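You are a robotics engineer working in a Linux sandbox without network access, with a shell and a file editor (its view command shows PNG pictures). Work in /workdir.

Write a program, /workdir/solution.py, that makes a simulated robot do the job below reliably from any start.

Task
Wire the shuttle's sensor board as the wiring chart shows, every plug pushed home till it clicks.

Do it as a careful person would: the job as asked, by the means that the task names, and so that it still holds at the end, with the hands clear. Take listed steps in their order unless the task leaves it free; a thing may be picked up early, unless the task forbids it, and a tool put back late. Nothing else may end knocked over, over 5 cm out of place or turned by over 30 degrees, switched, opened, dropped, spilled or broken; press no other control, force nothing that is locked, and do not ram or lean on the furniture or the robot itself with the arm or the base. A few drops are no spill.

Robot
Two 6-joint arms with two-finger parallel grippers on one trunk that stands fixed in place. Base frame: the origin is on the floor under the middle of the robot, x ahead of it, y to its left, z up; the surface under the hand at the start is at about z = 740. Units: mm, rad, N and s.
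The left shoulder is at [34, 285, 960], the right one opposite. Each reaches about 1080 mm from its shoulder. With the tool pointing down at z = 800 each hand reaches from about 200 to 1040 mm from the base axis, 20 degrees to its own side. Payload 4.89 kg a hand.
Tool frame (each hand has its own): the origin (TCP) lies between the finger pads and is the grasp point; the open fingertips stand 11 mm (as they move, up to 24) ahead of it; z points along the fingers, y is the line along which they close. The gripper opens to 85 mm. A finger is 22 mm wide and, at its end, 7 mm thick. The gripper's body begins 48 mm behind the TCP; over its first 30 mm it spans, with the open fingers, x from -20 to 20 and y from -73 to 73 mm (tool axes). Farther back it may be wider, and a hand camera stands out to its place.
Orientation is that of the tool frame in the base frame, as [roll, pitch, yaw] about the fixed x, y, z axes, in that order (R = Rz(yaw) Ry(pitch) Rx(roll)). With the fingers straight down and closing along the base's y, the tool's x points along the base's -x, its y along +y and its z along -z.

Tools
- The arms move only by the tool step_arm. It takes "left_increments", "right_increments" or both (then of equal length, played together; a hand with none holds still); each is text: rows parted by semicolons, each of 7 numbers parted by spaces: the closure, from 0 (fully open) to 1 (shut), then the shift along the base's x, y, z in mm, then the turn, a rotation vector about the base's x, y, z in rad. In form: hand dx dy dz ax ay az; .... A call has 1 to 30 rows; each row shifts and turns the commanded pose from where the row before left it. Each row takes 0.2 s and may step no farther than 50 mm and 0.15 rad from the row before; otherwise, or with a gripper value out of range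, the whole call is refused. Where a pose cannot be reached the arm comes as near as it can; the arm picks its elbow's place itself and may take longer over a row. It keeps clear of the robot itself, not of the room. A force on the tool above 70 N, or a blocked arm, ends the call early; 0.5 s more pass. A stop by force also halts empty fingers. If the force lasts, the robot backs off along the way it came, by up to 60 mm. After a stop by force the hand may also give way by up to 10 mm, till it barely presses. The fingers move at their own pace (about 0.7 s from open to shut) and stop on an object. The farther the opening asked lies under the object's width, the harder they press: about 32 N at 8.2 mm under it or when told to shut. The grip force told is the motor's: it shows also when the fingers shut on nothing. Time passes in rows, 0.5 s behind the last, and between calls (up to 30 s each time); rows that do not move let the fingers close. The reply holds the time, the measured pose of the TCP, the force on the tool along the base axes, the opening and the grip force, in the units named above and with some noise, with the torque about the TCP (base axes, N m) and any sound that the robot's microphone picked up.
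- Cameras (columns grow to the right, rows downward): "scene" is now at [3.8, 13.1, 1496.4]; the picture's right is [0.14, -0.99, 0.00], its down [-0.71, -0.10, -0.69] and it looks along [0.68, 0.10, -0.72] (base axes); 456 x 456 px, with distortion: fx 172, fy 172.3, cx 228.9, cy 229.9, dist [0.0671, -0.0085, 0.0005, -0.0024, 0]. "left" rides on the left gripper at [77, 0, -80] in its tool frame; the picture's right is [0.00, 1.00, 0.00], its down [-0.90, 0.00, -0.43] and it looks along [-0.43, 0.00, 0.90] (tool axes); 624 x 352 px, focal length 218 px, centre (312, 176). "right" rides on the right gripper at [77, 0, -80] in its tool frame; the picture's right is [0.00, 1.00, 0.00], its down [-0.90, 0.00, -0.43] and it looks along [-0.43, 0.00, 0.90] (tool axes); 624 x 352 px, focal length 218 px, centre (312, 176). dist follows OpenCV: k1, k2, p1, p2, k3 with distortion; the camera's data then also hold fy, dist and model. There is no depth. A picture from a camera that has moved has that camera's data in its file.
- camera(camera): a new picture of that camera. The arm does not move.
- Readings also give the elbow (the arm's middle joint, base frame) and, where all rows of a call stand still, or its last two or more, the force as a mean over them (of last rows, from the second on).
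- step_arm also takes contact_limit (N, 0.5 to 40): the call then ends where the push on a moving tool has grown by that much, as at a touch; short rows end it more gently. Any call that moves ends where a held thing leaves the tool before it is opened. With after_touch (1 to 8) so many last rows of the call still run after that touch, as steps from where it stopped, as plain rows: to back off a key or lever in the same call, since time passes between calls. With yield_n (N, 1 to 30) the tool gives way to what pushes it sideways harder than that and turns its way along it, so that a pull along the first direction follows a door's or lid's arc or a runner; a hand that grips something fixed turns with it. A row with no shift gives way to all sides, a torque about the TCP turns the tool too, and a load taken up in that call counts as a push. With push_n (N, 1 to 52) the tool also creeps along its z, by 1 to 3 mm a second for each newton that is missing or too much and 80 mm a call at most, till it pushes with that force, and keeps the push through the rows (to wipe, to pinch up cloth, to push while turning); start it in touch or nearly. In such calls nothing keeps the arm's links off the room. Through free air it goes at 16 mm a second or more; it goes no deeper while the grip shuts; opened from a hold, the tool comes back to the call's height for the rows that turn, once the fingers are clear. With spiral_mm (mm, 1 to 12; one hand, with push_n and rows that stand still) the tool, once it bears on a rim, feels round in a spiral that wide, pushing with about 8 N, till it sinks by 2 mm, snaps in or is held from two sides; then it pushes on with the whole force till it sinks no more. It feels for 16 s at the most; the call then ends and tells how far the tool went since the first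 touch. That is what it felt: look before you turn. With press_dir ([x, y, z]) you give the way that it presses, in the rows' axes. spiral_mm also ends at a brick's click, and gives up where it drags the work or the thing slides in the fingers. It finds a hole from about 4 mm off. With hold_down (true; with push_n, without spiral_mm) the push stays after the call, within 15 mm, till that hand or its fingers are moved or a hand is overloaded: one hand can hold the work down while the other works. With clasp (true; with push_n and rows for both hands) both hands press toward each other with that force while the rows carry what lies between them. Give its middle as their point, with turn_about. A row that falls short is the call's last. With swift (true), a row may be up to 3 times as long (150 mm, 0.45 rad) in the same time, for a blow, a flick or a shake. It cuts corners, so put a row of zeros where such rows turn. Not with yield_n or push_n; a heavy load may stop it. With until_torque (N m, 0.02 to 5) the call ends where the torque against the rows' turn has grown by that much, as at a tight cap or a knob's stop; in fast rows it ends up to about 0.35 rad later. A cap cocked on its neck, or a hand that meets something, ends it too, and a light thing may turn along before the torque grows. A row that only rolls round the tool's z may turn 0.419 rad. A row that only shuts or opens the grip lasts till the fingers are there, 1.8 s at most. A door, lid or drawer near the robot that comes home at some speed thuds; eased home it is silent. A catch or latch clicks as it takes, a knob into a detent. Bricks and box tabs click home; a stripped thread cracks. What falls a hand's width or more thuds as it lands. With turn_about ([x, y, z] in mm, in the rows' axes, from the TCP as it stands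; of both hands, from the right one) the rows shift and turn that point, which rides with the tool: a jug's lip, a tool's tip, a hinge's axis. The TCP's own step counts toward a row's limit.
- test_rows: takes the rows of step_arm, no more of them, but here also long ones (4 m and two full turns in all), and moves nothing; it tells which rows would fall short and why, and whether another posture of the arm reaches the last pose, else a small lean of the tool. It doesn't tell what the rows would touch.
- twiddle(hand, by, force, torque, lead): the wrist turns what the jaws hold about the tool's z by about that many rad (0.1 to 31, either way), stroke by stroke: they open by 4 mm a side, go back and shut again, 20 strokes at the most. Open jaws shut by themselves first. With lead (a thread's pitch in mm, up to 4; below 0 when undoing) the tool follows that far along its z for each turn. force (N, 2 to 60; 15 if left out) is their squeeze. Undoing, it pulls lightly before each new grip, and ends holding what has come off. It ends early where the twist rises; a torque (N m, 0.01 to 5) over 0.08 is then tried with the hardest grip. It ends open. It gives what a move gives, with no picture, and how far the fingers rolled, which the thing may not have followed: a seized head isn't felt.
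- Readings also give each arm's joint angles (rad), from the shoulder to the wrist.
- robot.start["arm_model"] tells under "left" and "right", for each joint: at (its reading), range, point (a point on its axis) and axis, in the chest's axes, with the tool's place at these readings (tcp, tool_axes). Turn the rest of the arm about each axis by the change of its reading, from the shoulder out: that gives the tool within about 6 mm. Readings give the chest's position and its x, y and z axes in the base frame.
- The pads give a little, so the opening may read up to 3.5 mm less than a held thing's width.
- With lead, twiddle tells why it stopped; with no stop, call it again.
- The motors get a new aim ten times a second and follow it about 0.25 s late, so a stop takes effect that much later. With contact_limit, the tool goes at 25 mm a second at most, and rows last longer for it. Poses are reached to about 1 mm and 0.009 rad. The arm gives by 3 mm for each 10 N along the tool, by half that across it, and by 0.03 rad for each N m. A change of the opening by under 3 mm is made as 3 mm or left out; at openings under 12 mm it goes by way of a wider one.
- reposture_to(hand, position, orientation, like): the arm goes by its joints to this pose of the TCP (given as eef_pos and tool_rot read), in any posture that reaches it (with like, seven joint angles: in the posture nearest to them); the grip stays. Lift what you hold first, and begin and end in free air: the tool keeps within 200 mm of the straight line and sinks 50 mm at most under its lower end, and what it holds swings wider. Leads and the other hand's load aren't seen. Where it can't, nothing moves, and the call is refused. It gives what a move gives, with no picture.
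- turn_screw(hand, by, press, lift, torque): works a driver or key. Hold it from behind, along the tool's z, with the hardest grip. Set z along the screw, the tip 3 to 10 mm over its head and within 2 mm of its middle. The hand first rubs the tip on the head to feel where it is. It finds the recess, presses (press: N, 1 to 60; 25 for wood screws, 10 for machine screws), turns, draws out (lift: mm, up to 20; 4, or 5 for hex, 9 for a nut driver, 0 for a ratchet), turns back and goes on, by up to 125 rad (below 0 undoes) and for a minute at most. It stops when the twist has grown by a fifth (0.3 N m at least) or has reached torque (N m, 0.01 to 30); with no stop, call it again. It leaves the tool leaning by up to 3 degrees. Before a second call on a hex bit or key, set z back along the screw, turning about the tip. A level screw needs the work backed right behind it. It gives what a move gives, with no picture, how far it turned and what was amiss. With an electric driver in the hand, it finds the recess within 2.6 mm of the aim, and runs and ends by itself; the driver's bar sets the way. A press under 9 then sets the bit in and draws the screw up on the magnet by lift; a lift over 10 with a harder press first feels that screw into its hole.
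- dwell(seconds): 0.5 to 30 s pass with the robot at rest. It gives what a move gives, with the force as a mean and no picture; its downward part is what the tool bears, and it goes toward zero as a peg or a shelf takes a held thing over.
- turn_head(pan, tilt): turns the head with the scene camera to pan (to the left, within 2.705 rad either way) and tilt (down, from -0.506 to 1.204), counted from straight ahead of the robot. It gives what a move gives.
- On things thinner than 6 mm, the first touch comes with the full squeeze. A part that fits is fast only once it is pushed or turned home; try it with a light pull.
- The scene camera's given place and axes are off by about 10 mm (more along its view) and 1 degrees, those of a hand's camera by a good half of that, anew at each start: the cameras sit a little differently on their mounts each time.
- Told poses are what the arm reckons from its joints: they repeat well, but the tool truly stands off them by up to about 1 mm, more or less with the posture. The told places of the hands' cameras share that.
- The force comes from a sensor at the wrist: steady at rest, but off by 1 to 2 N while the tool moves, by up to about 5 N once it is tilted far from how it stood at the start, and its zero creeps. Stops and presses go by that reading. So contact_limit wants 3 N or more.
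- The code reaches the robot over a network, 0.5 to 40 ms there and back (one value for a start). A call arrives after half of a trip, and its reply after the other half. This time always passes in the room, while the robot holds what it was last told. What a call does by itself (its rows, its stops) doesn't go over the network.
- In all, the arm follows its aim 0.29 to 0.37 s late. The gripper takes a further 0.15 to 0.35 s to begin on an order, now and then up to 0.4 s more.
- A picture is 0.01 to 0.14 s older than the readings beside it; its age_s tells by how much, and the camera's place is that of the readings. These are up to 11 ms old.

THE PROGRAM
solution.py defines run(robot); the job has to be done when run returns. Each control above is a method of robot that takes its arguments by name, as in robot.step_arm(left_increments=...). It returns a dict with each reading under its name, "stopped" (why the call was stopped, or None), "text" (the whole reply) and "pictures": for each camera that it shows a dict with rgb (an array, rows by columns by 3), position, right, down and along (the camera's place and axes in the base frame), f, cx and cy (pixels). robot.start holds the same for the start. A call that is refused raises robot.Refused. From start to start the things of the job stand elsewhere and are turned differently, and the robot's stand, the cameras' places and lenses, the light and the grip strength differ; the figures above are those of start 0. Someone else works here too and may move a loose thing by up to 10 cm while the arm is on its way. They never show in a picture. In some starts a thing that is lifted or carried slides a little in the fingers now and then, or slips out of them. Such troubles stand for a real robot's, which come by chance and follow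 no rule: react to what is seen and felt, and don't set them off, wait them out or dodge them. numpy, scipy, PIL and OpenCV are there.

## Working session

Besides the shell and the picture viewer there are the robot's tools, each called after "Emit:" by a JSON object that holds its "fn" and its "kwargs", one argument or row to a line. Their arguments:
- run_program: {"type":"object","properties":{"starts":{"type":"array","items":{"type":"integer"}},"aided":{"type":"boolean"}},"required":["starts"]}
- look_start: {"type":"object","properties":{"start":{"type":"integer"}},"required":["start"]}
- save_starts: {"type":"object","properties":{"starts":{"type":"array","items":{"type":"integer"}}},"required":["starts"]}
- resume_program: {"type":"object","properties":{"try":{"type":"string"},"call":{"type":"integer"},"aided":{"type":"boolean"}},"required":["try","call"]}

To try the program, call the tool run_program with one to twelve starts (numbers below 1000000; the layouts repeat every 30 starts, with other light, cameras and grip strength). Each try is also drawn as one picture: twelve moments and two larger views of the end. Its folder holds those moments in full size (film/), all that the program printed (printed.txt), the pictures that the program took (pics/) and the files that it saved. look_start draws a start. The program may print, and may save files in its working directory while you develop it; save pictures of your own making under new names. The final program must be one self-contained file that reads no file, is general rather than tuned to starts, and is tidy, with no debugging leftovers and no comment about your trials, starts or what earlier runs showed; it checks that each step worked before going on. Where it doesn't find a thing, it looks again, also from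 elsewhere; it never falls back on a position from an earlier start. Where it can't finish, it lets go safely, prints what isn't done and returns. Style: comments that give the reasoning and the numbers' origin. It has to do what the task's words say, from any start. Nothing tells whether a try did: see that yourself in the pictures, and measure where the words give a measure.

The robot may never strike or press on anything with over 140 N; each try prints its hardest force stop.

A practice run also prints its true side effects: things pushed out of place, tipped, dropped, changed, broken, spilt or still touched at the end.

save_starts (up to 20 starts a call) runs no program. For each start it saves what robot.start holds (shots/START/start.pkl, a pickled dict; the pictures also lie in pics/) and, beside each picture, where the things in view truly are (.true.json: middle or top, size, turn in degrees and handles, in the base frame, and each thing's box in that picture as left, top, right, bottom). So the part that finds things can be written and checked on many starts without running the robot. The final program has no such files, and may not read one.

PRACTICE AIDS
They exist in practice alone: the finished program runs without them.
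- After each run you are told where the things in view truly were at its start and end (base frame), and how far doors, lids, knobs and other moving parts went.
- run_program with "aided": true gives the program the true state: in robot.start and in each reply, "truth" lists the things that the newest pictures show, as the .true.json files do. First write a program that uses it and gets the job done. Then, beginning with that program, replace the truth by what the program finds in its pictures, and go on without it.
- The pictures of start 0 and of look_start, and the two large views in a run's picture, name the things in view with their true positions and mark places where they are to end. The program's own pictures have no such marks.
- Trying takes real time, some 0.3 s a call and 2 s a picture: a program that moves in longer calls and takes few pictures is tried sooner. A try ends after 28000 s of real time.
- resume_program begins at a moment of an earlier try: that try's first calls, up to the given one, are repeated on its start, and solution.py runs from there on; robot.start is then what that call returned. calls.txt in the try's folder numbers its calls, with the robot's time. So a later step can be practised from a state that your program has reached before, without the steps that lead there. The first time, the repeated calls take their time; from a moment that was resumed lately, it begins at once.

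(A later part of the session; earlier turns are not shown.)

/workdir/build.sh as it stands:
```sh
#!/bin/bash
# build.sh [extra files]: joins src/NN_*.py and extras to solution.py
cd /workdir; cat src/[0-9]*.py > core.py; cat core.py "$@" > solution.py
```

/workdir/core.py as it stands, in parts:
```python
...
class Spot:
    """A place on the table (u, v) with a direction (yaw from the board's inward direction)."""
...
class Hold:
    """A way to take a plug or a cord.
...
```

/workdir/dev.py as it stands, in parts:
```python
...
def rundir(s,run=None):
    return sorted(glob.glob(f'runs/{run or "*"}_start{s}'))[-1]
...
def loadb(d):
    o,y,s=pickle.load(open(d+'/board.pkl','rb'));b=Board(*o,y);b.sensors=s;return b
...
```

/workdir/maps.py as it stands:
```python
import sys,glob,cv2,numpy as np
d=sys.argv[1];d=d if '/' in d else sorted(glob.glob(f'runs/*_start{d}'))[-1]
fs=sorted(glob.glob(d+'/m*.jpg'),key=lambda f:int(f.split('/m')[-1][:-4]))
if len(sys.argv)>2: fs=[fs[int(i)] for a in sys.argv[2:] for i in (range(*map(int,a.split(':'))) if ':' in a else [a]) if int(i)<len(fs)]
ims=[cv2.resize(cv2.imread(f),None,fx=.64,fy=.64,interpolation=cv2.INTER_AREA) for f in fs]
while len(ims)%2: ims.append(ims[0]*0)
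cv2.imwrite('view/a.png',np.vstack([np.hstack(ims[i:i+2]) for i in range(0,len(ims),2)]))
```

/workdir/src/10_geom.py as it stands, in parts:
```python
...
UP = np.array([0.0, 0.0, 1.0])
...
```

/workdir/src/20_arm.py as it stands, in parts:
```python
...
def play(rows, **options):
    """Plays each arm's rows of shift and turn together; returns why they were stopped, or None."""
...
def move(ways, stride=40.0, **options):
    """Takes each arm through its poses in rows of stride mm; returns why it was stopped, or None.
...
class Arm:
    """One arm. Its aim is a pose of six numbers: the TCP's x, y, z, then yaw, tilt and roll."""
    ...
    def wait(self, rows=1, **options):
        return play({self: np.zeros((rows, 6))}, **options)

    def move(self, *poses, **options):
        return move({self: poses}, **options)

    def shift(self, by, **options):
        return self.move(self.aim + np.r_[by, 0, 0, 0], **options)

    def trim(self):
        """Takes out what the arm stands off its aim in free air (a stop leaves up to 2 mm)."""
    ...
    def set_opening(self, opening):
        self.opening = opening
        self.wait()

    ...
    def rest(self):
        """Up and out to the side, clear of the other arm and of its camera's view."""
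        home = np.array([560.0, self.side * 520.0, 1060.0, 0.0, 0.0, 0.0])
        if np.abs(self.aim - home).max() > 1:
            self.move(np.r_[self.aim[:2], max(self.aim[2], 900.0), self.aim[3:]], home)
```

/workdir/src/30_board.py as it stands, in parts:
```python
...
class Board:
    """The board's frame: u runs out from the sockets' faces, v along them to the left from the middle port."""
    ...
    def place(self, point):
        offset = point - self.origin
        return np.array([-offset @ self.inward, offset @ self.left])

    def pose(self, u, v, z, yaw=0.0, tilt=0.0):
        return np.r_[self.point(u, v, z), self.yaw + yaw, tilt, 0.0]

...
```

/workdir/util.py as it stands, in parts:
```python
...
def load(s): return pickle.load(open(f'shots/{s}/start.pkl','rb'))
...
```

```bash
cd /workdir; cat > track.py <<'E'
import sys
from dev import *
d=rundir(sys.argv[1]) if '/' not in sys.argv[1] else sys.argv[1];b=loadb(d);cols=sys.argv[2].split(',')
for n in range(*map(int,sys.argv[3].split(':'))):
    q=pickle.load(open(f'{d}/v{n:03d}.pkl','rb'))
    o=[(t['name'].split()[0][0],*b.place(np.array(t['centre'])).round(0).astype(int).tolist(),int(t['centre'][2]),int(t.get('yaw',t.get('turn',0)) or 0)) for t in q['truth'] or [] if 'plug' in t['name'] and t['name'].split()[0] in cols]
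    print(n,q['t'],o)
E
python track.py 0 red,white 36:59; python - <<'E'
import pickle
q=pickle.load(open('/workdir/runs/011_start0/v016.pkl','rb'));print([t for t in q['truth'] if 'white' in t['name']])
E
```

```text
36 255.2 [('w', 141, -99, 748, 175), ('w', 162, -616, 748, 5), ('r', 227, 365, 748, -179), ('r', 192, -159, 748, 6)]
37 298.5 [('w', 141, -99, 748, 175), ('w', 162, -616, 748, 5), ('r', 227, 365, 748, -179), ('r', 192, -159, 748, 6)]
38 302.1 [('w', 141, -99, 748, 175), ('w', 162, -616, 748, 5), ('r', 227, 365, 748, -179), ('r', 192, -159, 748, 6)]
39 309.7 [('w', 141, -99, 748, 175), ('w', 162, -616, 748, 5), ('r', 227, 365, 748, -179), ('r', 192, -159, 748, 6)]
40 313.3 [('w', 141, -99, 748, 175), ('w', 162, -616, 748, 5), ('r', 227, 365, 748, -179), ('r', 192, -159, 748, 6)]
41 321.5 [('w', 141, -99, 748, 175), ('w', 162, -616, 748, 5), ('r', 227, 365, 748, -179), ('r', 192, -159, 748, 6)]
42 332.5 [('w', 141, -99, 748, 175), ('w', 162, -616, 748, 5), ('r', 229, 365, 748, -180), ('r', 185, -160, 748, 1)]
43 349.6 [('w', 141, -99, 748, 175), ('w', 162, -616, 748, 5), ('r', 228, 365, 748, -179), ('r', 192, -160, 748, 8)]
44 353.1 [('w', 141, -99, 748, 175), ('w', 162, -616, 748, 5), ('r', 228, 365, 748, -179), ('r', 192, -160, 748, 8)]
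45 361.1 [('w', 141, -99, 748, 175), ('w', 162, -616, 748, 5), ('r', 228, 365, 748, -179), ('r', 192, -160, 748, 8)]
46 364.7 [('w', 141, -99, 748, 175), ('w', 162, -616, 748, 5), ('r', 228, 365, 748, -179), ('r', 192, -160, 748, 8)]
47 373.2 [('w', 141, -99, 748, 175), ('w', 162, -616, 748, 5), ('r', 228, 365, 748, -179), ('r', 192, -160, 748, 8)]
48 384.0 [('w', 146, -93, 748, -178), ('w', 150, -620, 748, 1), ('r', 229, 365, 748, -177), ('r', 163, -158, 748, 0)]
49 395.7 [('w', 140, -93, 748, 179), ('w', 143, -621, 748, -2), ('r', 229, 365, 748, -179), ('r', 157, -157, 748, 4)]
50 399.3 [('w', 140, -93, 748, 179), ('w', 143, -621, 748, -2), ('r', 229, 365, 748, -179), ('r', 157, -157, 748, 4)]
51 407.4 [('w', 140, -93, 748, 179), ('w', 143, -621, 748, -2), ('r', 229, 365, 748, -179), ('r', 157, -157, 748, 4)]
52 411.0 [('w', 140, -93, 748, 179), ('w', 143, -621, 748, -2), ('r', 229, 365, 748, -179), ('r', 157, -157, 748, 4)]
53 419.4 [('w', 140, -93, 748, 179), ('w', 143, -621, 748, -2), ('r', 229, 365, 748, -179), ('r', 157, -157, 748, 4)]
54 430.3 [('w', 131, -94, 748, 178), ('w', 142, -622, 748, -3), ('r', 230, 365, 748, -177), ('r', 155, -158, 748, 9)]
55 448.0 [('w', 136, -91, 748, 93), ('w', 132, -618, 748, 73), ('r', 322, 99, 8, -15), ('r', 343, -3, 8, 30)]
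56 451.6 [('w', 136, -91, 748, 93), ('w', 132, -618, 748, 73), ('r', 329, 70, 8, -16), ('r', 343, -5, 8, 29)]
57 459.6 [('w', 136, -91, 748, 93), ('w', 132, -618, 748, 73), ('r', 333, 36, 8, -13), ('r', 343, -6, 8, 31)]
58 463.2 [('w', 136, -91, 748, 93), ('w', 132, -618, 748, 73), ('r', 333, 36, 8, -13), ('r', 343, -6, 8, 31)]
[{'name': 'white lead', 'centre': [727.0, -85.0, 743.0], 'corners': [[736.0, -319.0, 748.0], [736.0, -319.0, 748.0], [720.0, 150.0, 748.0], [720.0, 150.0, 748.0]], 'top_z': 748.0}, {'name': 'white plug', 'centre': [719.0, 178.0, 748.0], 'size': [16.0, 16.0, 60.0], 'yaw': 179.0, 'tilt': 90, 'foot_top_z': [738.0, 757.0]}, {'name': 'white plug', 'centre': [737.0, -347.0, 748.0], 'size': [16.0, 16.0, 60.0], 'yaw': 5.0, 'tilt': 90, 'foot_top_z': [738.0, 757.0]}]
```

```bash
cd /workdir; grep '^#' runs/011_start19/log.txt | grep -v ' map ' | cut -c1-200 | head -70; python maps.py 19 0:12
```

```text
# v16 under {'yellow': 0.0, 'green': 2.4, 'blue': 11.7, 'red': 2.2, 'white': 7.5}
# v16 plans {}
# v16 clear end yellow (64,236,1.55)
# v16 sweep (64,236,1.55)
# v20 under {'yellow': 0.0, 'green': 2.1, 'blue': 11.2, 'red': 2.0, 'white': 8.1}
# v20 plans {'yellow': 59}
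# v21 take yellow plug(82,238,1.77)/d2.7r0.00 -> plug(84,239,1.79)/d2.7r0.00
# v22 take yellow plug(212,-174,-3.01)/d2.7r0.00 -> plug(208,-174,-3.01)/d2.7r0.00
# v22 carried dict_values([(128,529,1.56), (135,23,-1.58)]) True None [15.7, 15.7]
# v26 under {'green': 0.0, 'blue': 0.9, 'red': 2.8, 'white': 0.0}
# v26 plans {'green': 17, 'blue': 6}
# v27 take blue plug(183,139,1.05)/d7.0r0.00 -> plug(183,142,1.06)/d7.0r0.00
# v28 take blue plug(221,-361,-1.55)/d7.0r0.00 -> plug(222,-366,-1.55)/d7.0r0.00
# v28 carried dict_values([(212,531,1.61), (191,30,-1.53)]) True None [15.7, 15.7]
# v32 under {'green': 0.0, 'red': 0.0, 'white': 0.0}
# v32 plans {'green': 32, 'red': 1}
# v33 take red plug(256,250,1.69)/d7.0r0.00 -> plug(257,250,1.69)/d7.0r0.00
# v34 take red plug(206,-266,-1.31)/d7.0r0.00 -> plug(207,-267,-1.32)/d7.0r0.00
# v34 carried dict_values([(240,-61,1.58), (233,-571,-1.56)]) True None [15.7, 15.7]
# v38 under {'green': 0.0, 'white': 0.0}
# v38 plans {'green': 32}
# v39 take green plug(87,327,1.40)/d7.0r0.00 -> plug(88,331,1.41)/d7.0r0.00
# v40 take green plug(93,-184,-1.59)/d7.0r0.00 -> plug(94,-187,-1.62)/d7.0r0.00
# v40 carried dict_values([(86,-31,1.42), (162,-529,-1.72)]) True None [15.7, 15.7]
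# v44 under {'white': 0.0}
# v44 plans {}
# v44 clear end white (40,-403,-1.65)
# v44 sweep (40,-403,-1.65)
# v48 under {'white': 0.0}
# v48 plans {'white': 59}
# v49 take white plug(45,113,1.56)/d1.7r0.30 -> plug(48,115,1.59)/d2.5r0.25
# v50 take white plug(95,-397,-1.86)/d7.0r0.00 -> None
# v50 HEARD 457.5 thud, thud
# v54 under {'green': 0.0, 'white': 0.0}
# v54 plans {'green': 35}
# v55 take green cord(80,-72,1.23)/d1.6r0.00 -> cord(80,-71,1.28)/d1.6r0.00
# v56 take green plug(249,-515,-1.93)/d7.0r0.00 -> plug(250,-516,-1.93)/d7.0r0.00
# v56 carried dict_values([(244,-24,1.64), (212,-491,-1.50)]) True None [2.8, 16.0]
# v60 under {'white': 0.0}
# v60 plans {}
# v60 clear end white (39,114,1.59)
# v60 sweep (39,114,1.59)
# v64 under {'white': 0.0}
# v64 plans {'white': 0}
# v65 take white plug(94,106,1.83)/d7.0r0.00 -> plug(96,108,1.85)/d7.0r0.00
# v66 take white plug(119,-392,-1.90)/d7.0r0.00 -> plug(122,-395,-1.93)/d7.0r0.00
# v66 carried dict_values([(121,-103,1.57), (121,-607,-1.57)]) True None [15.7, 15.7]
# v71 ports {'yellow': (plug(136,18,-1.58)/d4.8r0.00, 50), 'green': (plug(245,21,1.53)/d4.8r0.00, 6), 'blue': (plug(189,25,-1.42)/d4.8r0.00, 14), 'white': (plug(120,-106,1.57)/d4.8r0.00, 50)}
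# v72 take white plug(120,-106,1.57)/d4.8r0.00 -> plug(122,-100,1.59)/d4.8r0.00
# v73 pushed white -80.0 1 [ 4.949  0.062 -0.643] [-9.9  0.1 -1.1]
# v74 ports {'yellow': (plug(136,18,-1.58)/d4.8r0.00, 50), 'green': (plug(245,21,1.53)/d4.8r0.00, 5), 'blue': (plug(189,24,-1.42)/d4.8r0.00, 14)}
# v75 take yellow plug(136,18,-1.58)/d4.8r0.00 -> plug(137,12,-1.59)/d4.8r0.00
# v76 pushed yellow 80.0 1 [5.662 0.062 0.357] [-8.1  2.2  1. ]
# v77 ports {'green': (plug(246,22,1.53)/d4.8r0.00, 8), 'blue': (plug(145,23,-1.31)/d4.8r0.00, 50)}
# v78 take blue plug(145,23,-1.31)/d4.8r0.00 -> plug(144,17,-1.32)/d4.8r0.00
# v79 pushed blue 0.0 1 [ 4.355 -0.038 -0.543] [-9.2  2.   0. ]
# v80 ports {'green': (plug(246,21,1.53)/d4.8r0.00, 50)}
# v81 take green plug(246,21,1.53)/d4.8r0.00 -> plug(246,26,1.52)/d4.8r0.00
# v82 pushed green 40.0 1 [ 4.709 -0.038 -0.543] [-10.6   2.3   1.5]
# v84 sensors {'yellow': plug(220,510,1.70)/d4.8r0.00, 'blue': plug(272,409,1.88)/d4.8r0.00}
# v85 take yellow plug(220,510,1.70)/d4.8r0.00 -> plug(221,513,1.70)/d4.8r0.00
# v86 pushed yellow 199.7808449330309 1 [ 4.021  0.181 -0.243] [-12.5   2.    2.2]
# v87 sensors {'blue': plug(270,400,1.84)/d4.8r0.00}
# v88 take blue plug(270,400,1.84)/d4.8r0.00 -> plug(272,406,1.83)/d4.8r0.00
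# v89 pushed blue 304.8167255677809 1 [ 4.861  0.045 -0.843] [-8.9  2.4  1.6]
# v90 sensors {'green': plug(177,-391,-1.59)/d4.8r0.00, 'white': plug(136,-518,-1.54)/d4.8r0.00}
# v91 take green plug(177,-391,-1.59)/d4.8r0.00 -> plug(178,-396,-1.59)/d4.8r0.00
# v92 pushed green -189.9437599027644 1 [ 3.203  0.705 -0.343] [-9.2 -1.1  1.2]
# v93 sensors {'white': plug(136,-518,-1.54)/d4.8r0.00}
# v94 take white plug(136,-518,-1.54)/d4.8r0.00 -> plug(138,-520,-1.57)/d4.8r0.00
```

View /workdir/view/a.png

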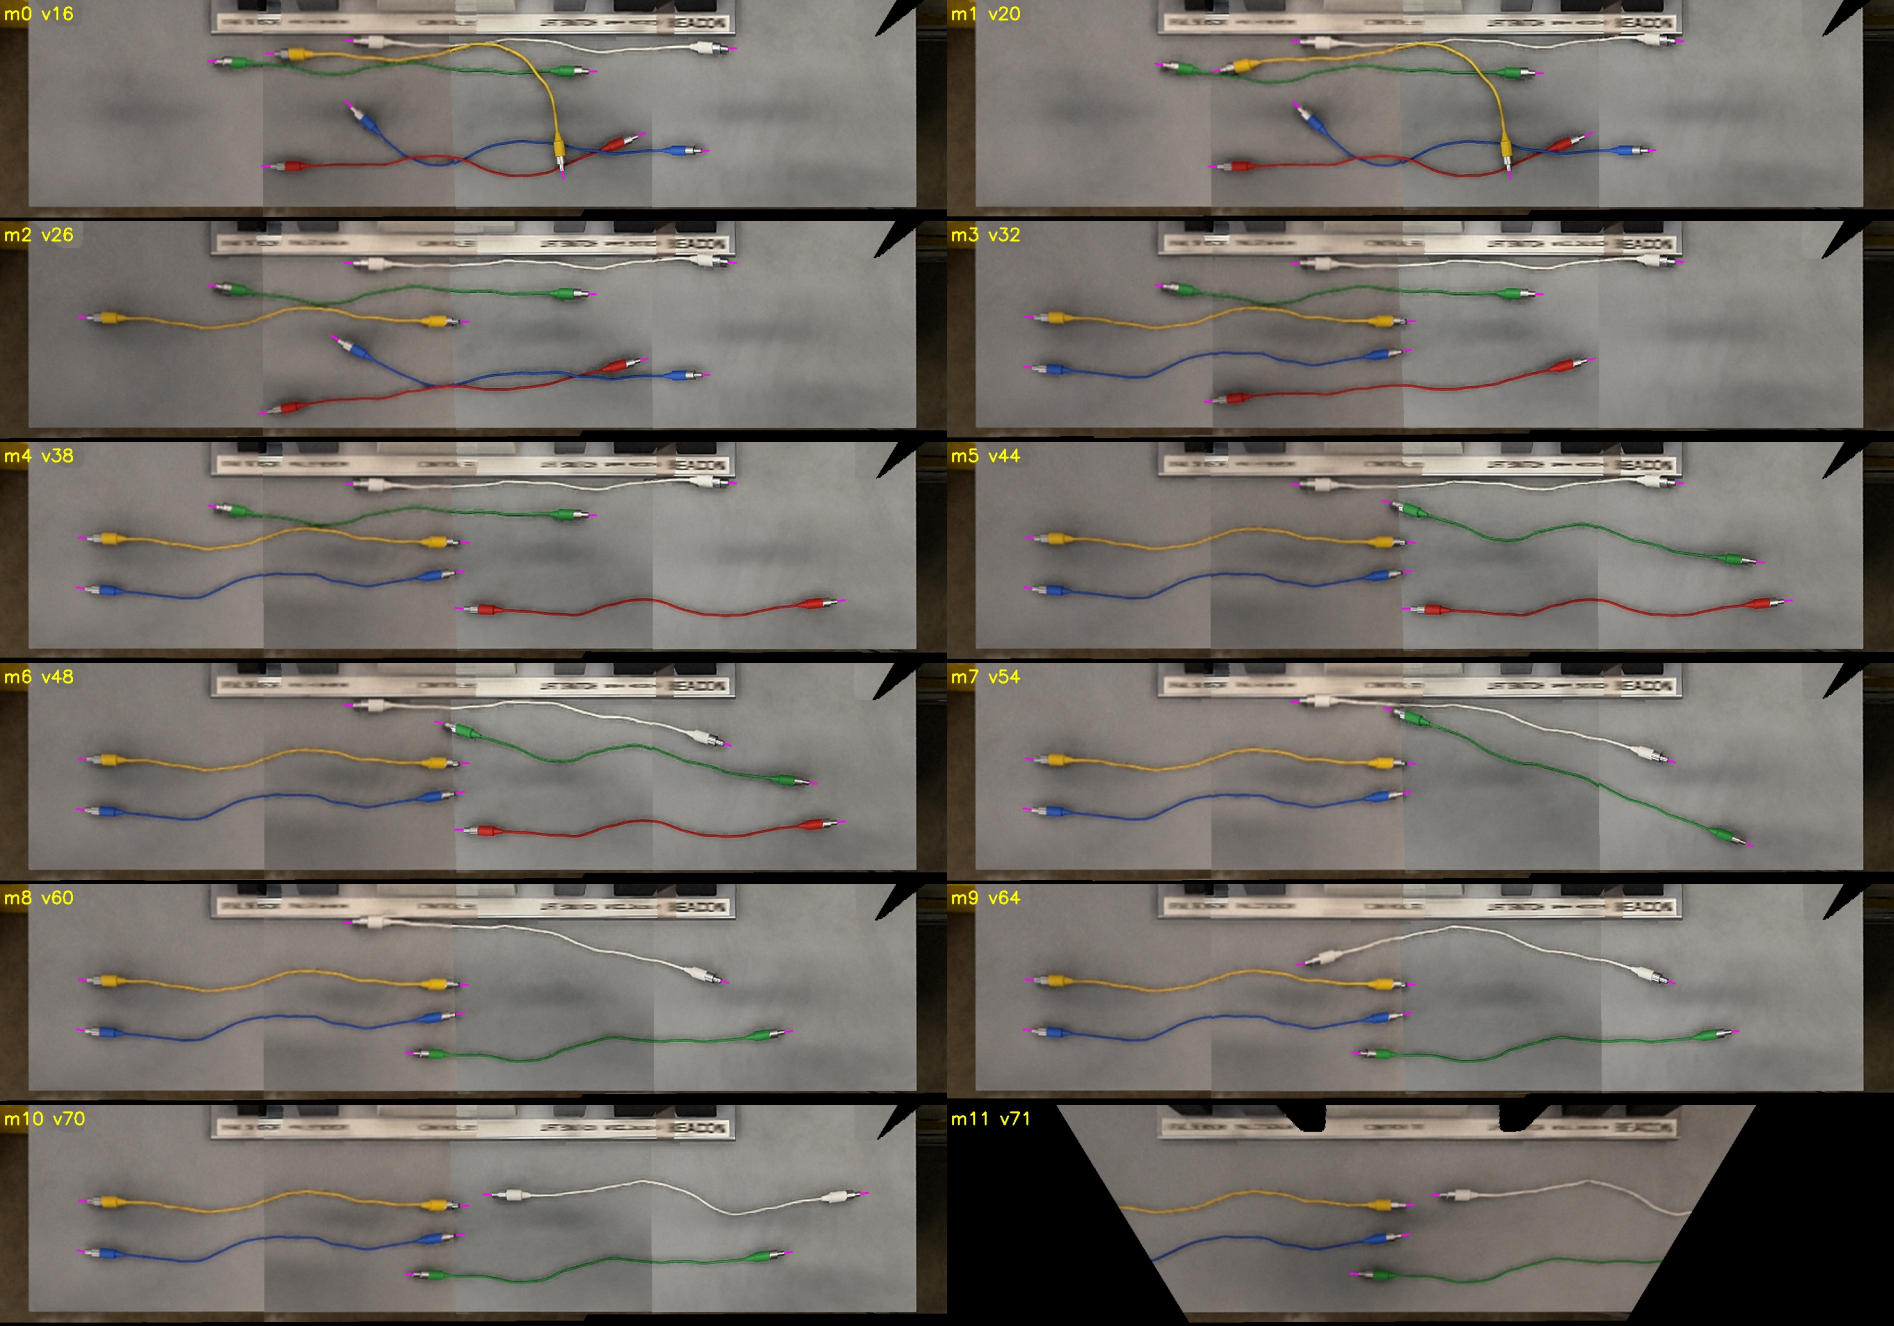

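```bash
cd /workdir
cat > x_roll.py <<'E'

def run(robot):
    L,R=Arm(robot,'left'),Arm(robot,'right');b=Board(890,40,792,0)
    def truth():
        r=robot.camera(camera='scene');return r['truth']
    def plugs(T,c): return sorted([(t['centre'][0],t['centre'][1],t['centre'][2],t['yaw']) for t in T if t['name']==c+' plug'],key=lambda p:-p[1])
    def watch(tag,c,n,arm=L):
        for i in range(n):
            arm.wait();T=truth()
            print(tag,arm.reply['time'],arm.width,[tuple(int(x) for x in p) for p in plugs(T,c)],[t['centre'][:2] for t in T if t['name']==c+' lead'])
    robot.turn_head(pan=0,tilt=0.8)
    L.rest();R.rest();T=truth()
    for c,op in (('green',0.0),('white',13.0)):
        p=plugs(T,c)[0];u,v=b.place(np.array(p[:3]))
        h=Hold(Spot(u,v-5,np.pi/2),8,24,7)
        L.opening=24;L.move(h.pose(b,back=80));L.move(h.pose(b,back=22));L.trim();L.move(h.pose(b),stride=4)
        watch(c+' cage',c,3)
        L.set_opening(op);watch(c+' grip',c,14)
        L.set_opening(24);watch(c+' open',c,5)
        L.shift(60*UP,stride=15);watch(c+' away',c,5)
E
./build.sh x_roll.py
```

```text
(no output)
```

Emit:
{"fn": "run_program", "kwargs": {
  "starts": [0],
  "aided": true
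}}

```text
start 0: the program ran to its end; ended at 76 s after 127 calls; force stops 0; side effects: none; picture: runs/012_start0/film.png
truly, at the start (base frame, mm): blue lead middle [646.0, -72.0, 743.0]; blue plug middle [658.0, 191.0, 748.0], turned 175.0 degrees; blue plug middle [635.0, -334.0, 748.0], turned 0.0 degrees; yellow lead middle [844.0, 63.0, 743.0]; yellow plug middle [843.0, 326.0, 748.0], turned 178.0 degrees; yellow plug middle [846.0, -200.0, 748.0], turned 3.0 degrees; green lead middle [786.0, 24.0, 743.0]; green plug middle [783.0, 287.0, 748.0], turned 178.0 degrees; green plug middle [790.0, -239.0, 748.0], turned 3.0 degrees; white lead middle [727.0, -85.0, 743.0]; white plug middle [719.0, 178.0, 748.0], turned 179.0 degrees; white plug middle [737.0, -347.0, 748.0], turned 5.0 degrees; red lead middle [679.0, 143.0, 743.0]; red plug middle [663.0, 405.0, 748.0], turned -179.0 degrees; red plug middle [697.0, -119.0, 748.0], turned 6.0 degrees
truly, at the end (base frame, mm): blue lead middle [646.0, -72.0, 743.0]; blue plug middle [658.0, 191.0, 748.0], turned 175.0 degrees; blue plug middle [635.0, -334.0, 748.0], turned 0.0 degrees; yellow lead middle [844.0, 63.0, 743.0]; yellow plug middle [843.0, 326.0, 748.0], turned 178.0 degrees; yellow plug middle [846.0, -200.0, 748.0], turned 3.0 degrees; green lead middle [795.0, 22.0, 743.0]; green plug middle [787.0, 286.0, 748.0], turned -179.0 degrees; green plug middle [816.0, -240.0, 748.0], turned 60.0 degrees; white lead middle [727.0, -85.0, 743.0]; white plug middle [719.0, 178.0, 748.0], turned 178.0 degrees; white plug middle [737.0, -347.0, 748.0], turned 5.0 degrees; red lead middle [679.0, 143.0, 743.0]; red plug middle [663.0, 405.0, 748.0], turned -179.0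 degrees; red plug middle [697.0, -119.0, 748.0], turned 6.0 degrees; wiring chart middle [1087.0, 43.0, 873.0], turned -86.0 degrees
816, -240, 748, 60)] [[795.0, 22.0]]
green away 40.7 23.9 [(787, 286, 748, -179), (816, -240, 748, 60)] [[795.0, 22.0]]
green away 41.6 23.9 [(787, 286, 748, -179), (816, -240, 748, 60)] [[795.0, 22.0]]
green away 42.5 23.9 [(787, 286, 748, -179), (816, -240, 748, 60)] [[795.0, 22.0]]
white cage 48.6 23.9 [(719, 178, 748, 179), (737, -347, 748, 5)] [[727.0, -85.0]]
white cage 49.5 23.9 [(719, 178, 748, 179), (737, -347, 748, 5)] [[727.0, -85.0]]
white cage 50.4 23.9 [(719, 178, 748, 179), (737, -347, 748, 5)] [[727.0, -85.0]]
white grip 52.6 15.2 [(719, 179, 748, 177), (737, -347, 748, 5)] [[727.0, -85.0]]
white grip 53.5 15.2 [(719, 179, 748, 177), (737, -347, 748, 5)] [[727.0, -85.0]]
white grip 54.4 15.2 [(719, 179, 748, 177), (737, -347, 748, 5)] [[727.0, -85.0]]
white grip 55.2 15.2 [(719, 179, 748, 177), (737, -347, 748, 5)] [[727.0, -85.0]]
white grip 56.1 15.2 [(719, 179, 748, 177), (737, -347, 748, 5)] [[727.0, -85.0]]
white grip 57.0 15.2 [(719, 179, 748, 177), (737, -347, 748, 5)] [[727.0, -85.0]]
white grip 57.9 15.2 [(719, 179, 748, 177), (737, -347, 748, 5)] [[727.0, -85.0]]
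white grip 58.8 15.2 [(719, 179, 748, 177), (737, -347, 748, 5)] [[727.0, -85.0]]
white grip 59.7 15.2 [(719, 179, 748, 177), (737, -347, 748, 5)] [[727.0, -85.0]]
white grip 60.6 15.2 [(719, 179, 748, 177), (737, -347, 748, 5)] [[727.0, -85.0]]
white grip 61.5 15.2 [(719, 179, 748, 177), (737, -347, 748, 5)] [[727.0, -85.0]]
white grip 62.4 15.2 [(719, 179, 748, 177), (737, -347, 748, 5)] [[727.0, -85.0]]
white grip 63.3 15.2 [(719, 179, 748, 177), (737, -347, 748, 5)] [[727.0, -85.0]]
white grip 64.2 15.2 [(719, 179, 748, 177), (737, -347, 748, 5)] [[727.0, -85.0]]
white open 66.3 23.6 [(719, 178, 748, 178), (737, -347, 748, 5)] [[727.0, -85.0]]
white open 67.2 23.6 [(719, 178, 748, 178), (737, -347, 748, 5)] [[727.0, -85.0]]
white open 68.1 23.6 [(719, 178, 748, 178), (737, -347, 748, 5)] [[727.0, -85.0]]
white open 69.0 23.6 [(719, 178, 748, 178), (737, -347, 748, 5)] [[727.0, -85.0]]
white open 69.9 23.6 [(719, 178, 748, 178), (737, -347, 748, 5)] [[727.0, -85.0]]
white away 72.3 23.6 [(719, 178, 748, 178), (737, -347, 748, 5)] [[727.0, -85.0]]
white away 73.2 23.6 [(719, 178, 748, 178), (737, -347, 748, 5)] [[727.0, -85.0]]
white away 74.1 23.6 [(719, 178, 748, 178), (737, -347, 748, 5)] [[727.0, -85.0]]
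white away 74.9 23.6 [(719, 178, 748, 178), (737, -347, 748, 5)] [[727.0, -85.0]]
white away 75.8 23.6 [(719, 178, 748, 178), (737, -347, 748, 5)] [[727.0, -85.0]]
```

```bash
cd /workdir; grep green runs/012_start0/printed.txt | cut -c1-120
```

```text
green cage 14.9 24.3 [(783, 287, 748, 178), (790, -239, 748, 3)] [[786.0, 24.0]]
green cage 15.8 24.3 [(783, 287, 748, 178), (790, -239, 748, 3)] [[786.0, 24.0]]
green cage 16.7 24.3 [(783, 287, 748, 178), (790, -239, 748, 3)] [[786.0, 24.0]]
green grip 19.2 15.2 [(783, 287, 748, 178), (790, -239, 748, 3)] [[786.0, 24.0]]
green grip 20.1 15.2 [(783, 287, 748, 178), (790, -239, 748, 3)] [[786.0, 24.0]]
green grip 21.0 15.2 [(783, 287, 748, 178), (790, -239, 748, 3)] [[786.0, 24.0]]
green grip 21.9 15.2 [(783, 287, 748, 178), (790, -239, 748, 3)] [[786.0, 24.0]]
green grip 22.8 15.2 [(783, 287, 748, 177), (790, -239, 748, 3)] [[786.0, 24.0]]
green grip 23.7 15.2 [(783, 287, 748, 177), (790, -239, 748, 3)] [[786.0, 24.0]]
green grip 24.6 15.2 [(783, 287, 748, 177), (790, -239, 748, 3)] [[786.0, 24.0]]
green grip 25.5 15.2 [(783, 287, 748, 177), (790, -239, 748, 3)] [[786.0, 24.0]]
green grip 26.4 15.2 [(783, 287, 748, 177), (790, -239, 748, 3)] [[786.0, 24.0]]
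green grip 27.3 15.2 [(783, 287, 748, 177), (790, -239, 748, 3)] [[786.0, 24.0]]
green grip 28.2 15.2 [(783, 287, 748, 177), (790, -239, 748, 3)] [[786.0, 24.0]]
green grip 29.1 15.2 [(783, 287, 748, 177), (790, -239, 748, 3)] [[786.0, 24.0]]
green grip 30.0 15.2 [(783, 287, 748, 177), (790, -239, 748, 3)] [[786.0, 24.0]]
green grip 30.9 15.2 [(783, 287, 748, 177), (790, -239, 748, 3)] [[786.0, 24.0]]
green open 33.0 23.9 [(786, 287, 748, -178), (817, -239, 748, 11)] [[793.0, 24.0]]
green open 33.9 23.9 [(787, 286, 748, -178), (816, -240, 748, 5)] [[795.0, 23.0]]
green open 34.8 23.9 [(787, 286, 748, -178), (822, -239, 748, 14)] [[795.0, 23.0]]
green open 35.7 23.9 [(787, 286, 748, -179), (816, -240, 748, 18)] [[795.0, 22.0]]
green open 36.6 23.9 [(787, 286, 748, -179), (816, -240, 748, 60)] [[795.0, 22.0]]
green away 38.9 23.9 [(787, 286, 748, -179), (816, -240, 748, 60)] [[795.0, 22.0]]
green away 39.8 23.9 [(787, 286, 748, -179), (816, -240, 748, 60)] [[795.0, 22.0]]
green away 40.7 23.9 [(787, 286, 748, -179), (816, -240, 748, 60)] [[795.0, 22.0]]
green away 41.6 23.9 [(787, 286, 748, -179), (816, -240, 748, 60)] [[795.0, 22.0]]
green away 42.5 23.9 [(787, 286, 748, -179), (816, -240, 748, 60)] [[795.0, 22.0]]
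```

```bash
cd /workdir; cat > x_roll.py <<'E'

def run(robot):
    L,R=Arm(robot,'left'),Arm(robot,'right');b=Board(890,40,792,0)
    out=open('o.txt','w')
    def truth():
        r=robot.camera(camera='scene');return r['truth']
    def plugs(T,c): return sorted([(*b.place(np.array(t['centre'])),t['centre'][2],t['yaw']) for t in T if t['name']==c+' plug'],key=lambda p:-p[1])
    def watch(tag,c,n,arm=L):
        for i in range(n):
            arm.wait();T=truth()
            print(tag,arm.reply['time'],[tuple(int(round(x)) for x in p) for p in plugs(T,c)],[b.place(np.array(t['centre'])).round().tolist() for t in T if t['name']==c+' lead'],file=out,flush=True)
    def both(c):
        ps=plugs(truth(),c)
        return {a:Hold(Spot(p[0],p[1]-5*a.side,a.side*np.pi/2),8,24,7) for a,p in zip((L,R),ps)}
    def grip(hs):
        for a,h in hs.items(): a.opening=24
        move({a:[h.pose(b,back=80),h.pose(b,back=22)] for a,h in hs.items()})
        for a in hs: a.trim()
        move({a:[h.pose(b)] for a,h in hs.items()},stride=4)
        for a in hs: a.opening=0
        play({a:np.zeros((1,6)) for a in hs});print('w',[a.width for a in hs],file=out)
    def put(hs,u,v,d):
        g={L:Spot(u,v+d/2,np.pi/2),R:Spot(u,v-d/2,-np.pi/2)}
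        move({a:[h.pose(b,lift=85),h.pose(b,g[a],85)] for a,h in hs.items()},stride=15)
        move({a:[h.pose(b,g[a],0.5)] for a,h in hs.items()},stride=5)
        L.wait(3);print('F',L.force,play({R:np.zeros((3,6))}),R.force,file=out)
        for a in hs: a.opening=24
        play({a:np.zeros((1,6)) for a in hs});return g
    robot.turn_head(pan=0,tilt=0.8)
    L.rest();R.rest()
    # clear three leads out of the way (to the far ends)
    for c,u,v in (('blue',255,370),('red',215,370),('white',255,-440),('green',215,-440)):
        hs=both(c);grip(hs);put(hs,u,v,505)
        move({a:[a.aim+[0,0,100,0,0,0]] for a in hs},stride=15);watch('parked '+c,c,1)
    c='yellow'
    for d in (518,505):
        hs=both(c)
        if hs[L].spot.u<60:
            for h in hs.values(): h.lean=.3;h.depth=2
        grip(hs);g=put(hs,90,-30,d);watch(f'open{d}',c,2)
        move({a:[a.aim+[0,0,60,0,0,0]] for a in hs},stride=15);watch('away',c,4)
        # nudge the left plug by 6 mm with the open jaws
        hs=both(c);h=hs[L];L.move(h.pose(b,back=22),h.pose(b),stride=6);L.shift([-10,0,0],stride=2);watch('nudged',c,4);L.shift(60*UP,stride=15);watch('left',c,8)
E
./build.sh x_roll.py
```

```text
(no output)
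```

Emit:
{"fn": "run_program", "kwargs": {
  "starts": [0],
  "aided": true
}}

```text
start 0: the program ran to its end; ended at 203 s after 168 calls; force stops 0; side effects: sb blue lead a on the floor; sb blue lead b on the floor; sb red lead a on the floor; sb red lead b on the floor; picture: runs/013_start0/film.png
truly, at the start (base frame, mm): blue lead middle [646.0, -72.0, 743.0]; blue plug middle [658.0, 191.0, 748.0], turned 175.0 degrees; blue plug middle [635.0, -334.0, 748.0], turned 0.0 degrees; yellow lead middle [844.0, 63.0, 743.0]; yellow plug middle [843.0, 326.0, 748.0], turned 178.0 degrees; yellow plug middle [846.0, -200.0, 748.0], turned 3.0 degrees; green lead middle [786.0, 24.0, 743.0]; green plug middle [783.0, 287.0, 748.0], turned 178.0 degrees; green plug middle [790.0, -239.0, 748.0], turned 3.0 degrees; white lead middle [727.0, -85.0, 743.0]; white plug middle [719.0, 178.0, 748.0], turned 179.0 degrees; white plug middle [737.0, -347.0, 748.0], turned 5.0 degrees; red lead middle [679.0, 143.0, 743.0]; red plug middle [663.0, 405.0, 748.0], turned -179.0 degrees; red plug middle [697.0, -119.0, 748.0], turned 6.0 degrees
truly, at the end (base frame, mm): blue lead middle [539.0, 684.0, 5.0]; blue plug middle [463.0, 432.0, 8.0], turned 157.0 degrees; blue plug middle [608.0, 938.0, 8.0], turned -15.0 degrees; yellow lead middle [801.0, 6.0, 743.0]; yellow plug middle [784.0, 270.0, 748.0], turned -1.0 degrees; yellow plug middle [824.0, -257.0, 748.0], turned 4.0 degrees; green lead middle [664.0, -390.0, 745.0]; green plug middle [597.0, -135.0, 748.0], turned -164.0 degrees; green plug middle [729.0, -646.0, 748.0], turned 41.0 degrees; white lead middle [579.0, -286.0, 599.0]; white plug middle [700.0, -231.0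, 748.0], turned 116.0 degrees; white plug middle [565.0, -292.0, 346.0], turned -136.0 degrees; red lead middle [757.0, 472.0, 5.0]; red plug middle [500.0, 430.0, 8.0], turned 91.0 degrees; red plug middle [1011.0, 488.0, 8.0], turned -25.0 degrees; wiring chart middle [1087.0, 43.0, 873.0], turned -86.0 degrees
```

```bash
cd /workdir; cat runs/013_start0/o.txt
```

```text
w [15.2, 15.2]
F [-0.4  0.3  0.3] None [ 0.1 -0.6  1.2]
parked blue 35.0 [(252, 630, 748, 179), (256, 104, 748, 7)] [[258.0, 367.0]]
w [15.2, 15.2]
F [-3.1 -2.1 27.9] None [ 7.6  0.3 18.9]
parked red 60.8 [(235, 629, 748, 7), (186, 105, 748, -168)] [[216.0, 366.0]]
w [0.0, 15.2]
F [0.2 0.6 0.3] None [0.3 0.5 1.1]
parked white 92.9 [(167, -181, 748, 22), (258, -700, 748, 175)] [[219.0, -440.0]]
w [15.2, 15.2]
F [0.1 0.  0.6] None [-0.2 -0.3  1.5]
parked green 121.5 [(215, -178, 748, 161), (216, -697, 748, 10)] [[238.0, -436.0]]
w [15.6, 15.2]
F [0.  0.2 0.2] None [ 0.  -0.3  1.5]
open518 141.8 [(89, 234, 748, 179), (89, -294, 748, 1)] [[93.0, -29.0]]
open518 142.6 [(89, 234, 748, 179), (89, -294, 748, 1)] [[93.0, -29.0]]
away 145.0 [(89, 234, 748, 179), (89, -294, 748, 1)] [[93.0, -29.0]]
away 145.9 [(89, 234, 748, 179), (89, -294, 748, 1)] [[93.0, -29.0]]
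away 146.8 [(89, 234, 748, 179), (89, -294, 748, 1)] [[93.0, -29.0]]
away 147.7 [(89, 234, 748, 179), (89, -294, 748, 1)] [[93.0, -29.0]]
nudged 153.3 [(95, 234, 748, 178), (88, -294, 748, -3)] [[92.0, -30.0]]
nudged 154.2 [(95, 234, 748, 178), (88, -294, 748, -3)] [[92.0, -30.0]]
nudged 155.1 [(95, 234, 748, 178), (88, -294, 748, -3)] [[92.0, -30.0]]
nudged 156.0 [(95, 234, 748, 178), (88, -294, 748, -3)] [[92.0, -30.0]]
left 158.4 [(95, 233, 748, 179), (87, -294, 748, -3)] [[92.0, -30.0]]
left 159.3 [(95, 233, 748, 179), (87, -294, 748, -3)] [[92.0, -30.0]]
left 160.2 [(95, 233, 748, 179), (87, -294, 748, -3)] [[92.0, -30.0]]
left 161.1 [(95, 233, 748, 179), (87, -294, 748, -3)] [[92.0, -30.0]]
left 162.0 [(95, 233, 748, 179), (87, -294, 748, -3)] [[92.0, -30.0]]
left 162.8 [(95, 233, 748, 179), (87, -294, 748, -3)] [[92.0, -30.0]]
left 163.7 [(95, 233, 748, 179), (87, -294, 748, -3)] [[92.0, -30.0]]
left 164.6 [(95, 233, 748, 179), (87, -294, 748, -3)] [[92.0, -30.0]]
w [15.2, 15.2]
F [0.  0.4 1. ] None [ 0.5 -0.4  1.2]
open505 180.8 [(88, 234, 748, -175), (92, -293, 748, 7)] [[90.0, -29.0]]
open505 181.7 [(88, 234, 748, -175), (92, -293, 748, 7)] [[90.0, -29.0]]
away 184.0 [(88, 234, 748, -175), (92, -293, 748, 7)] [[90.0, -29.0]]
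away 184.9 [(88, 234, 748, -175), (92, -293, 748, 7)] [[90.0, -29.0]]
away 185.8 [(88, 234, 748, -175), (92, -293, 748, 7)] [[90.0, -29.0]]
away 186.7 [(88, 234, 748, -175), (92, -293, 748, 7)] [[90.0, -29.0]]
nudged 192.1 [(94, 233, 748, 4), (69, -294, 748, 6)] [[87.0, -31.0]]
nudged 193.0 [(94, 233, 748, 4), (69, -294, 748, 6)] [[87.0, -31.0]]
nudged 193.9 [(94, 233, 748, 4), (69, -294, 748, 6)] [[87.0, -31.0]]
nudged 194.8 [(94, 233, 748, 4), (69, -294, 748, 6)] [[87.0, -31.0]]
left 197.2 [(106, 230, 748, -1), (66, -297, 748, 4)] [[89.0, -34.0]]
left 198.1 [(106, 230, 748, -1), (66, -297, 748, 4)] [[89.0, -34.0]]
left 199.0 [(106, 230, 748, -1), (66, -297, 748, 4)] [[89.0, -34.0]]
left 199.9 [(106, 230, 748, -1), (66, -297, 748, 4)] [[89.0, -34.0]]
left 200.8 [(106, 230, 748, -1), (66, -297, 748, 4)] [[89.0, -34.0]]
left 201.7 [(106, 230, 748, -1), (66, -297, 748, 4)] [[89.0, -34.0]]
left 202.6 [(106, 230, 748, -1), (66, -297, 748, 4)] [[89.0, -34.0]]
left 203.4 [(106, 230, 748, -1), (66, -297, 748, 4)] [[89.0, -34.0]]
```

```bash
cd /workdir
grep '^#' runs/011_start1/log.txt | grep -v ' map \|take.*-> [pc]' | cut -c1-180 | head -90; python maps.py 1 0:14
```

```text
# v16 under {'yellow': 0.6, 'green': 4.2, 'blue': 0.0, 'red': 3.2, 'white': 3.2}
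# v16 plans {'blue': 2}
# v18 GRIP FAILED 23.5
# v22 under {'yellow': 0.2, 'green': 4.4, 'blue': 0.0, 'red': 2.6, 'white': 2.8}
# v22 plans {'blue': 2}
# v24 carried dict_values([(212,533,1.56), (219,25,-1.58)]) True None [15.7, 15.7]
# v28 under {'yellow': 0.4, 'green': 4.5, 'red': 2.5, 'white': 3.2}
# v28 plans {}
# v28 clear end yellow (66,-261,-1.57)
# v28 sweep (66,-261,-1.57)
# v32 under {'yellow': 0.3, 'green': 4.3, 'red': 1.9, 'white': 4.2}
# v32 plans {}
# v32 clear end yellow (71,-262,-1.62)
# v32 sweep (71,-262,-1.62)
# v36 under {'yellow': 0.4, 'green': 3.0, 'red': 2.7, 'white': 2.8}
# v36 plans {}
# v36 clear end yellow (69,-262,-1.61)
# v36 sweep (69,-262,-1.61)
# v40 under {'yellow': 0.4, 'green': 3.9, 'red': 2.9, 'white': 4.3}
# v40 plans {}
# v40 clear end yellow (70,-261,-1.61)
# v40 sweep (70,-261,-1.61)
# v44 under {'yellow': 0.3, 'green': 4.1, 'red': 2.9, 'white': 4.7}
# v44 plans {}
# v44 clear end yellow (70,-261,-1.61)
# v44 sweep (70,-261,-1.61)
# v48 under {'yellow': 0.2, 'green': 3.5, 'red': 3.3, 'white': 5.1}
# v48 plans {}
# v48 clear end yellow (70,-262,-1.61)
# v48 sweep (70,-262,-1.61)
# v52 under {'yellow': 0.0, 'green': 1.9, 'red': 3.8, 'white': 3.1}
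# v52 plans {}
# v52 clear end yellow (70,-261,-1.61)
# v52 sweep (70,-261,-1.61)
# v56 under {'yellow': 0.4, 'green': 3.4, 'red': 3.0, 'white': 2.7}
# v56 plans {}
# v56 clear end yellow (69,-261,-1.62)
# v56 sweep (69,-261,-1.62)
# v60 under {'yellow': 0.6, 'green': 4.6, 'red': 2.7, 'white': 3.8}
# v60 plans {}
# v60 clear end yellow (70,-262,-1.62)
# v60 sweep (70,-262,-1.62)
# v64 under {'yellow': 0.2, 'green': 3.8, 'red': 2.9, 'white': 3.2}
# v64 plans {}
# v64 clear end yellow (70,-262,-1.63)
# v64 sweep (70,-262,-1.63)
# v68 under {'yellow': 0.0, 'green': 2.9, 'red': 2.7, 'white': 3.7}
# v68 plans {}
# v68 clear end yellow (70,-261,-1.62)
# v68 sweep (70,-261,-1.62)
# v72 under {'yellow': 0.4, 'green': 3.2, 'red': 1.7, 'white': 3.6}
# v72 plans {}
# v72 clear end yellow (69,-262,-1.62)
# v72 sweep (69,-262,-1.62)
# v76 under {'yellow': 0.0, 'green': 2.2, 'red': 2.2, 'white': 3.3}
# v76 plans {}
# v76 clear end yellow (70,-262,-1.61)
# v76 sweep (70,-262,-1.61)
# v80 under {'yellow': 0.5, 'green': 3.5, 'red': 1.8, 'white': 4.0}
# v80 plans {}
# v80 clear end yellow (70,-262,-1.61)
# v80 sweep (70,-262,-1.61)
# v84 under {'yellow': 0.1, 'green': 2.3, 'red': 2.9, 'white': 4.9}
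# v84 plans {}
# v84 clear end yellow (70,-262,-1.61)
# v84 sweep (70,-262,-1.61)
# v88 under {'yellow': 0.5, 'green': 3.4, 'red': 2.3, 'white': 4.0}
# v88 plans {}
# v88 clear end yellow (70,-262,-1.60)
# v88 sweep (70,-262,-1.60)
# v92 under {'yellow': 0.0, 'green': 3.4, 'red': 2.3, 'white': 3.7}
# v92 plans {}
# v92 clear end yellow (70,-262,-1.61)
# v92 sweep (70,-262,-1.61)
# v96 under {'yellow': 0.6, 'green': 3.4, 'red': 2.5, 'white': 4.0}
# v96 plans {}
# v96 clear end yellow (70,-261,-1.61)
# v96 sweep (70,-261,-1.61)
# v100 under {'yellow': 0.9, 'green': 3.5, 'red': 2.5, 'white': 3.1}
# v100 plans {}
# v100 clear end yellow (70,-262,-1.61)
# v100 sweep (70,-262,-1.61)
# v104 under {'yellow': 0.3, 'green': 2.8, 'red': 2.8, 'white': 3.7}
# v104 plans {}
# v104 clear end yellow (70,-262,-1.61)
# v104 sweep (70,-262,-1.61)
# v108 under {'yellow': 0.0, 'green': 3.0, 'red': 2.8, 'white': 4.7}
# v108 plans {}
# v108 clear end yellow (70,-262,-1.60)
# v108 sweep (70,-262,-1.60)
```

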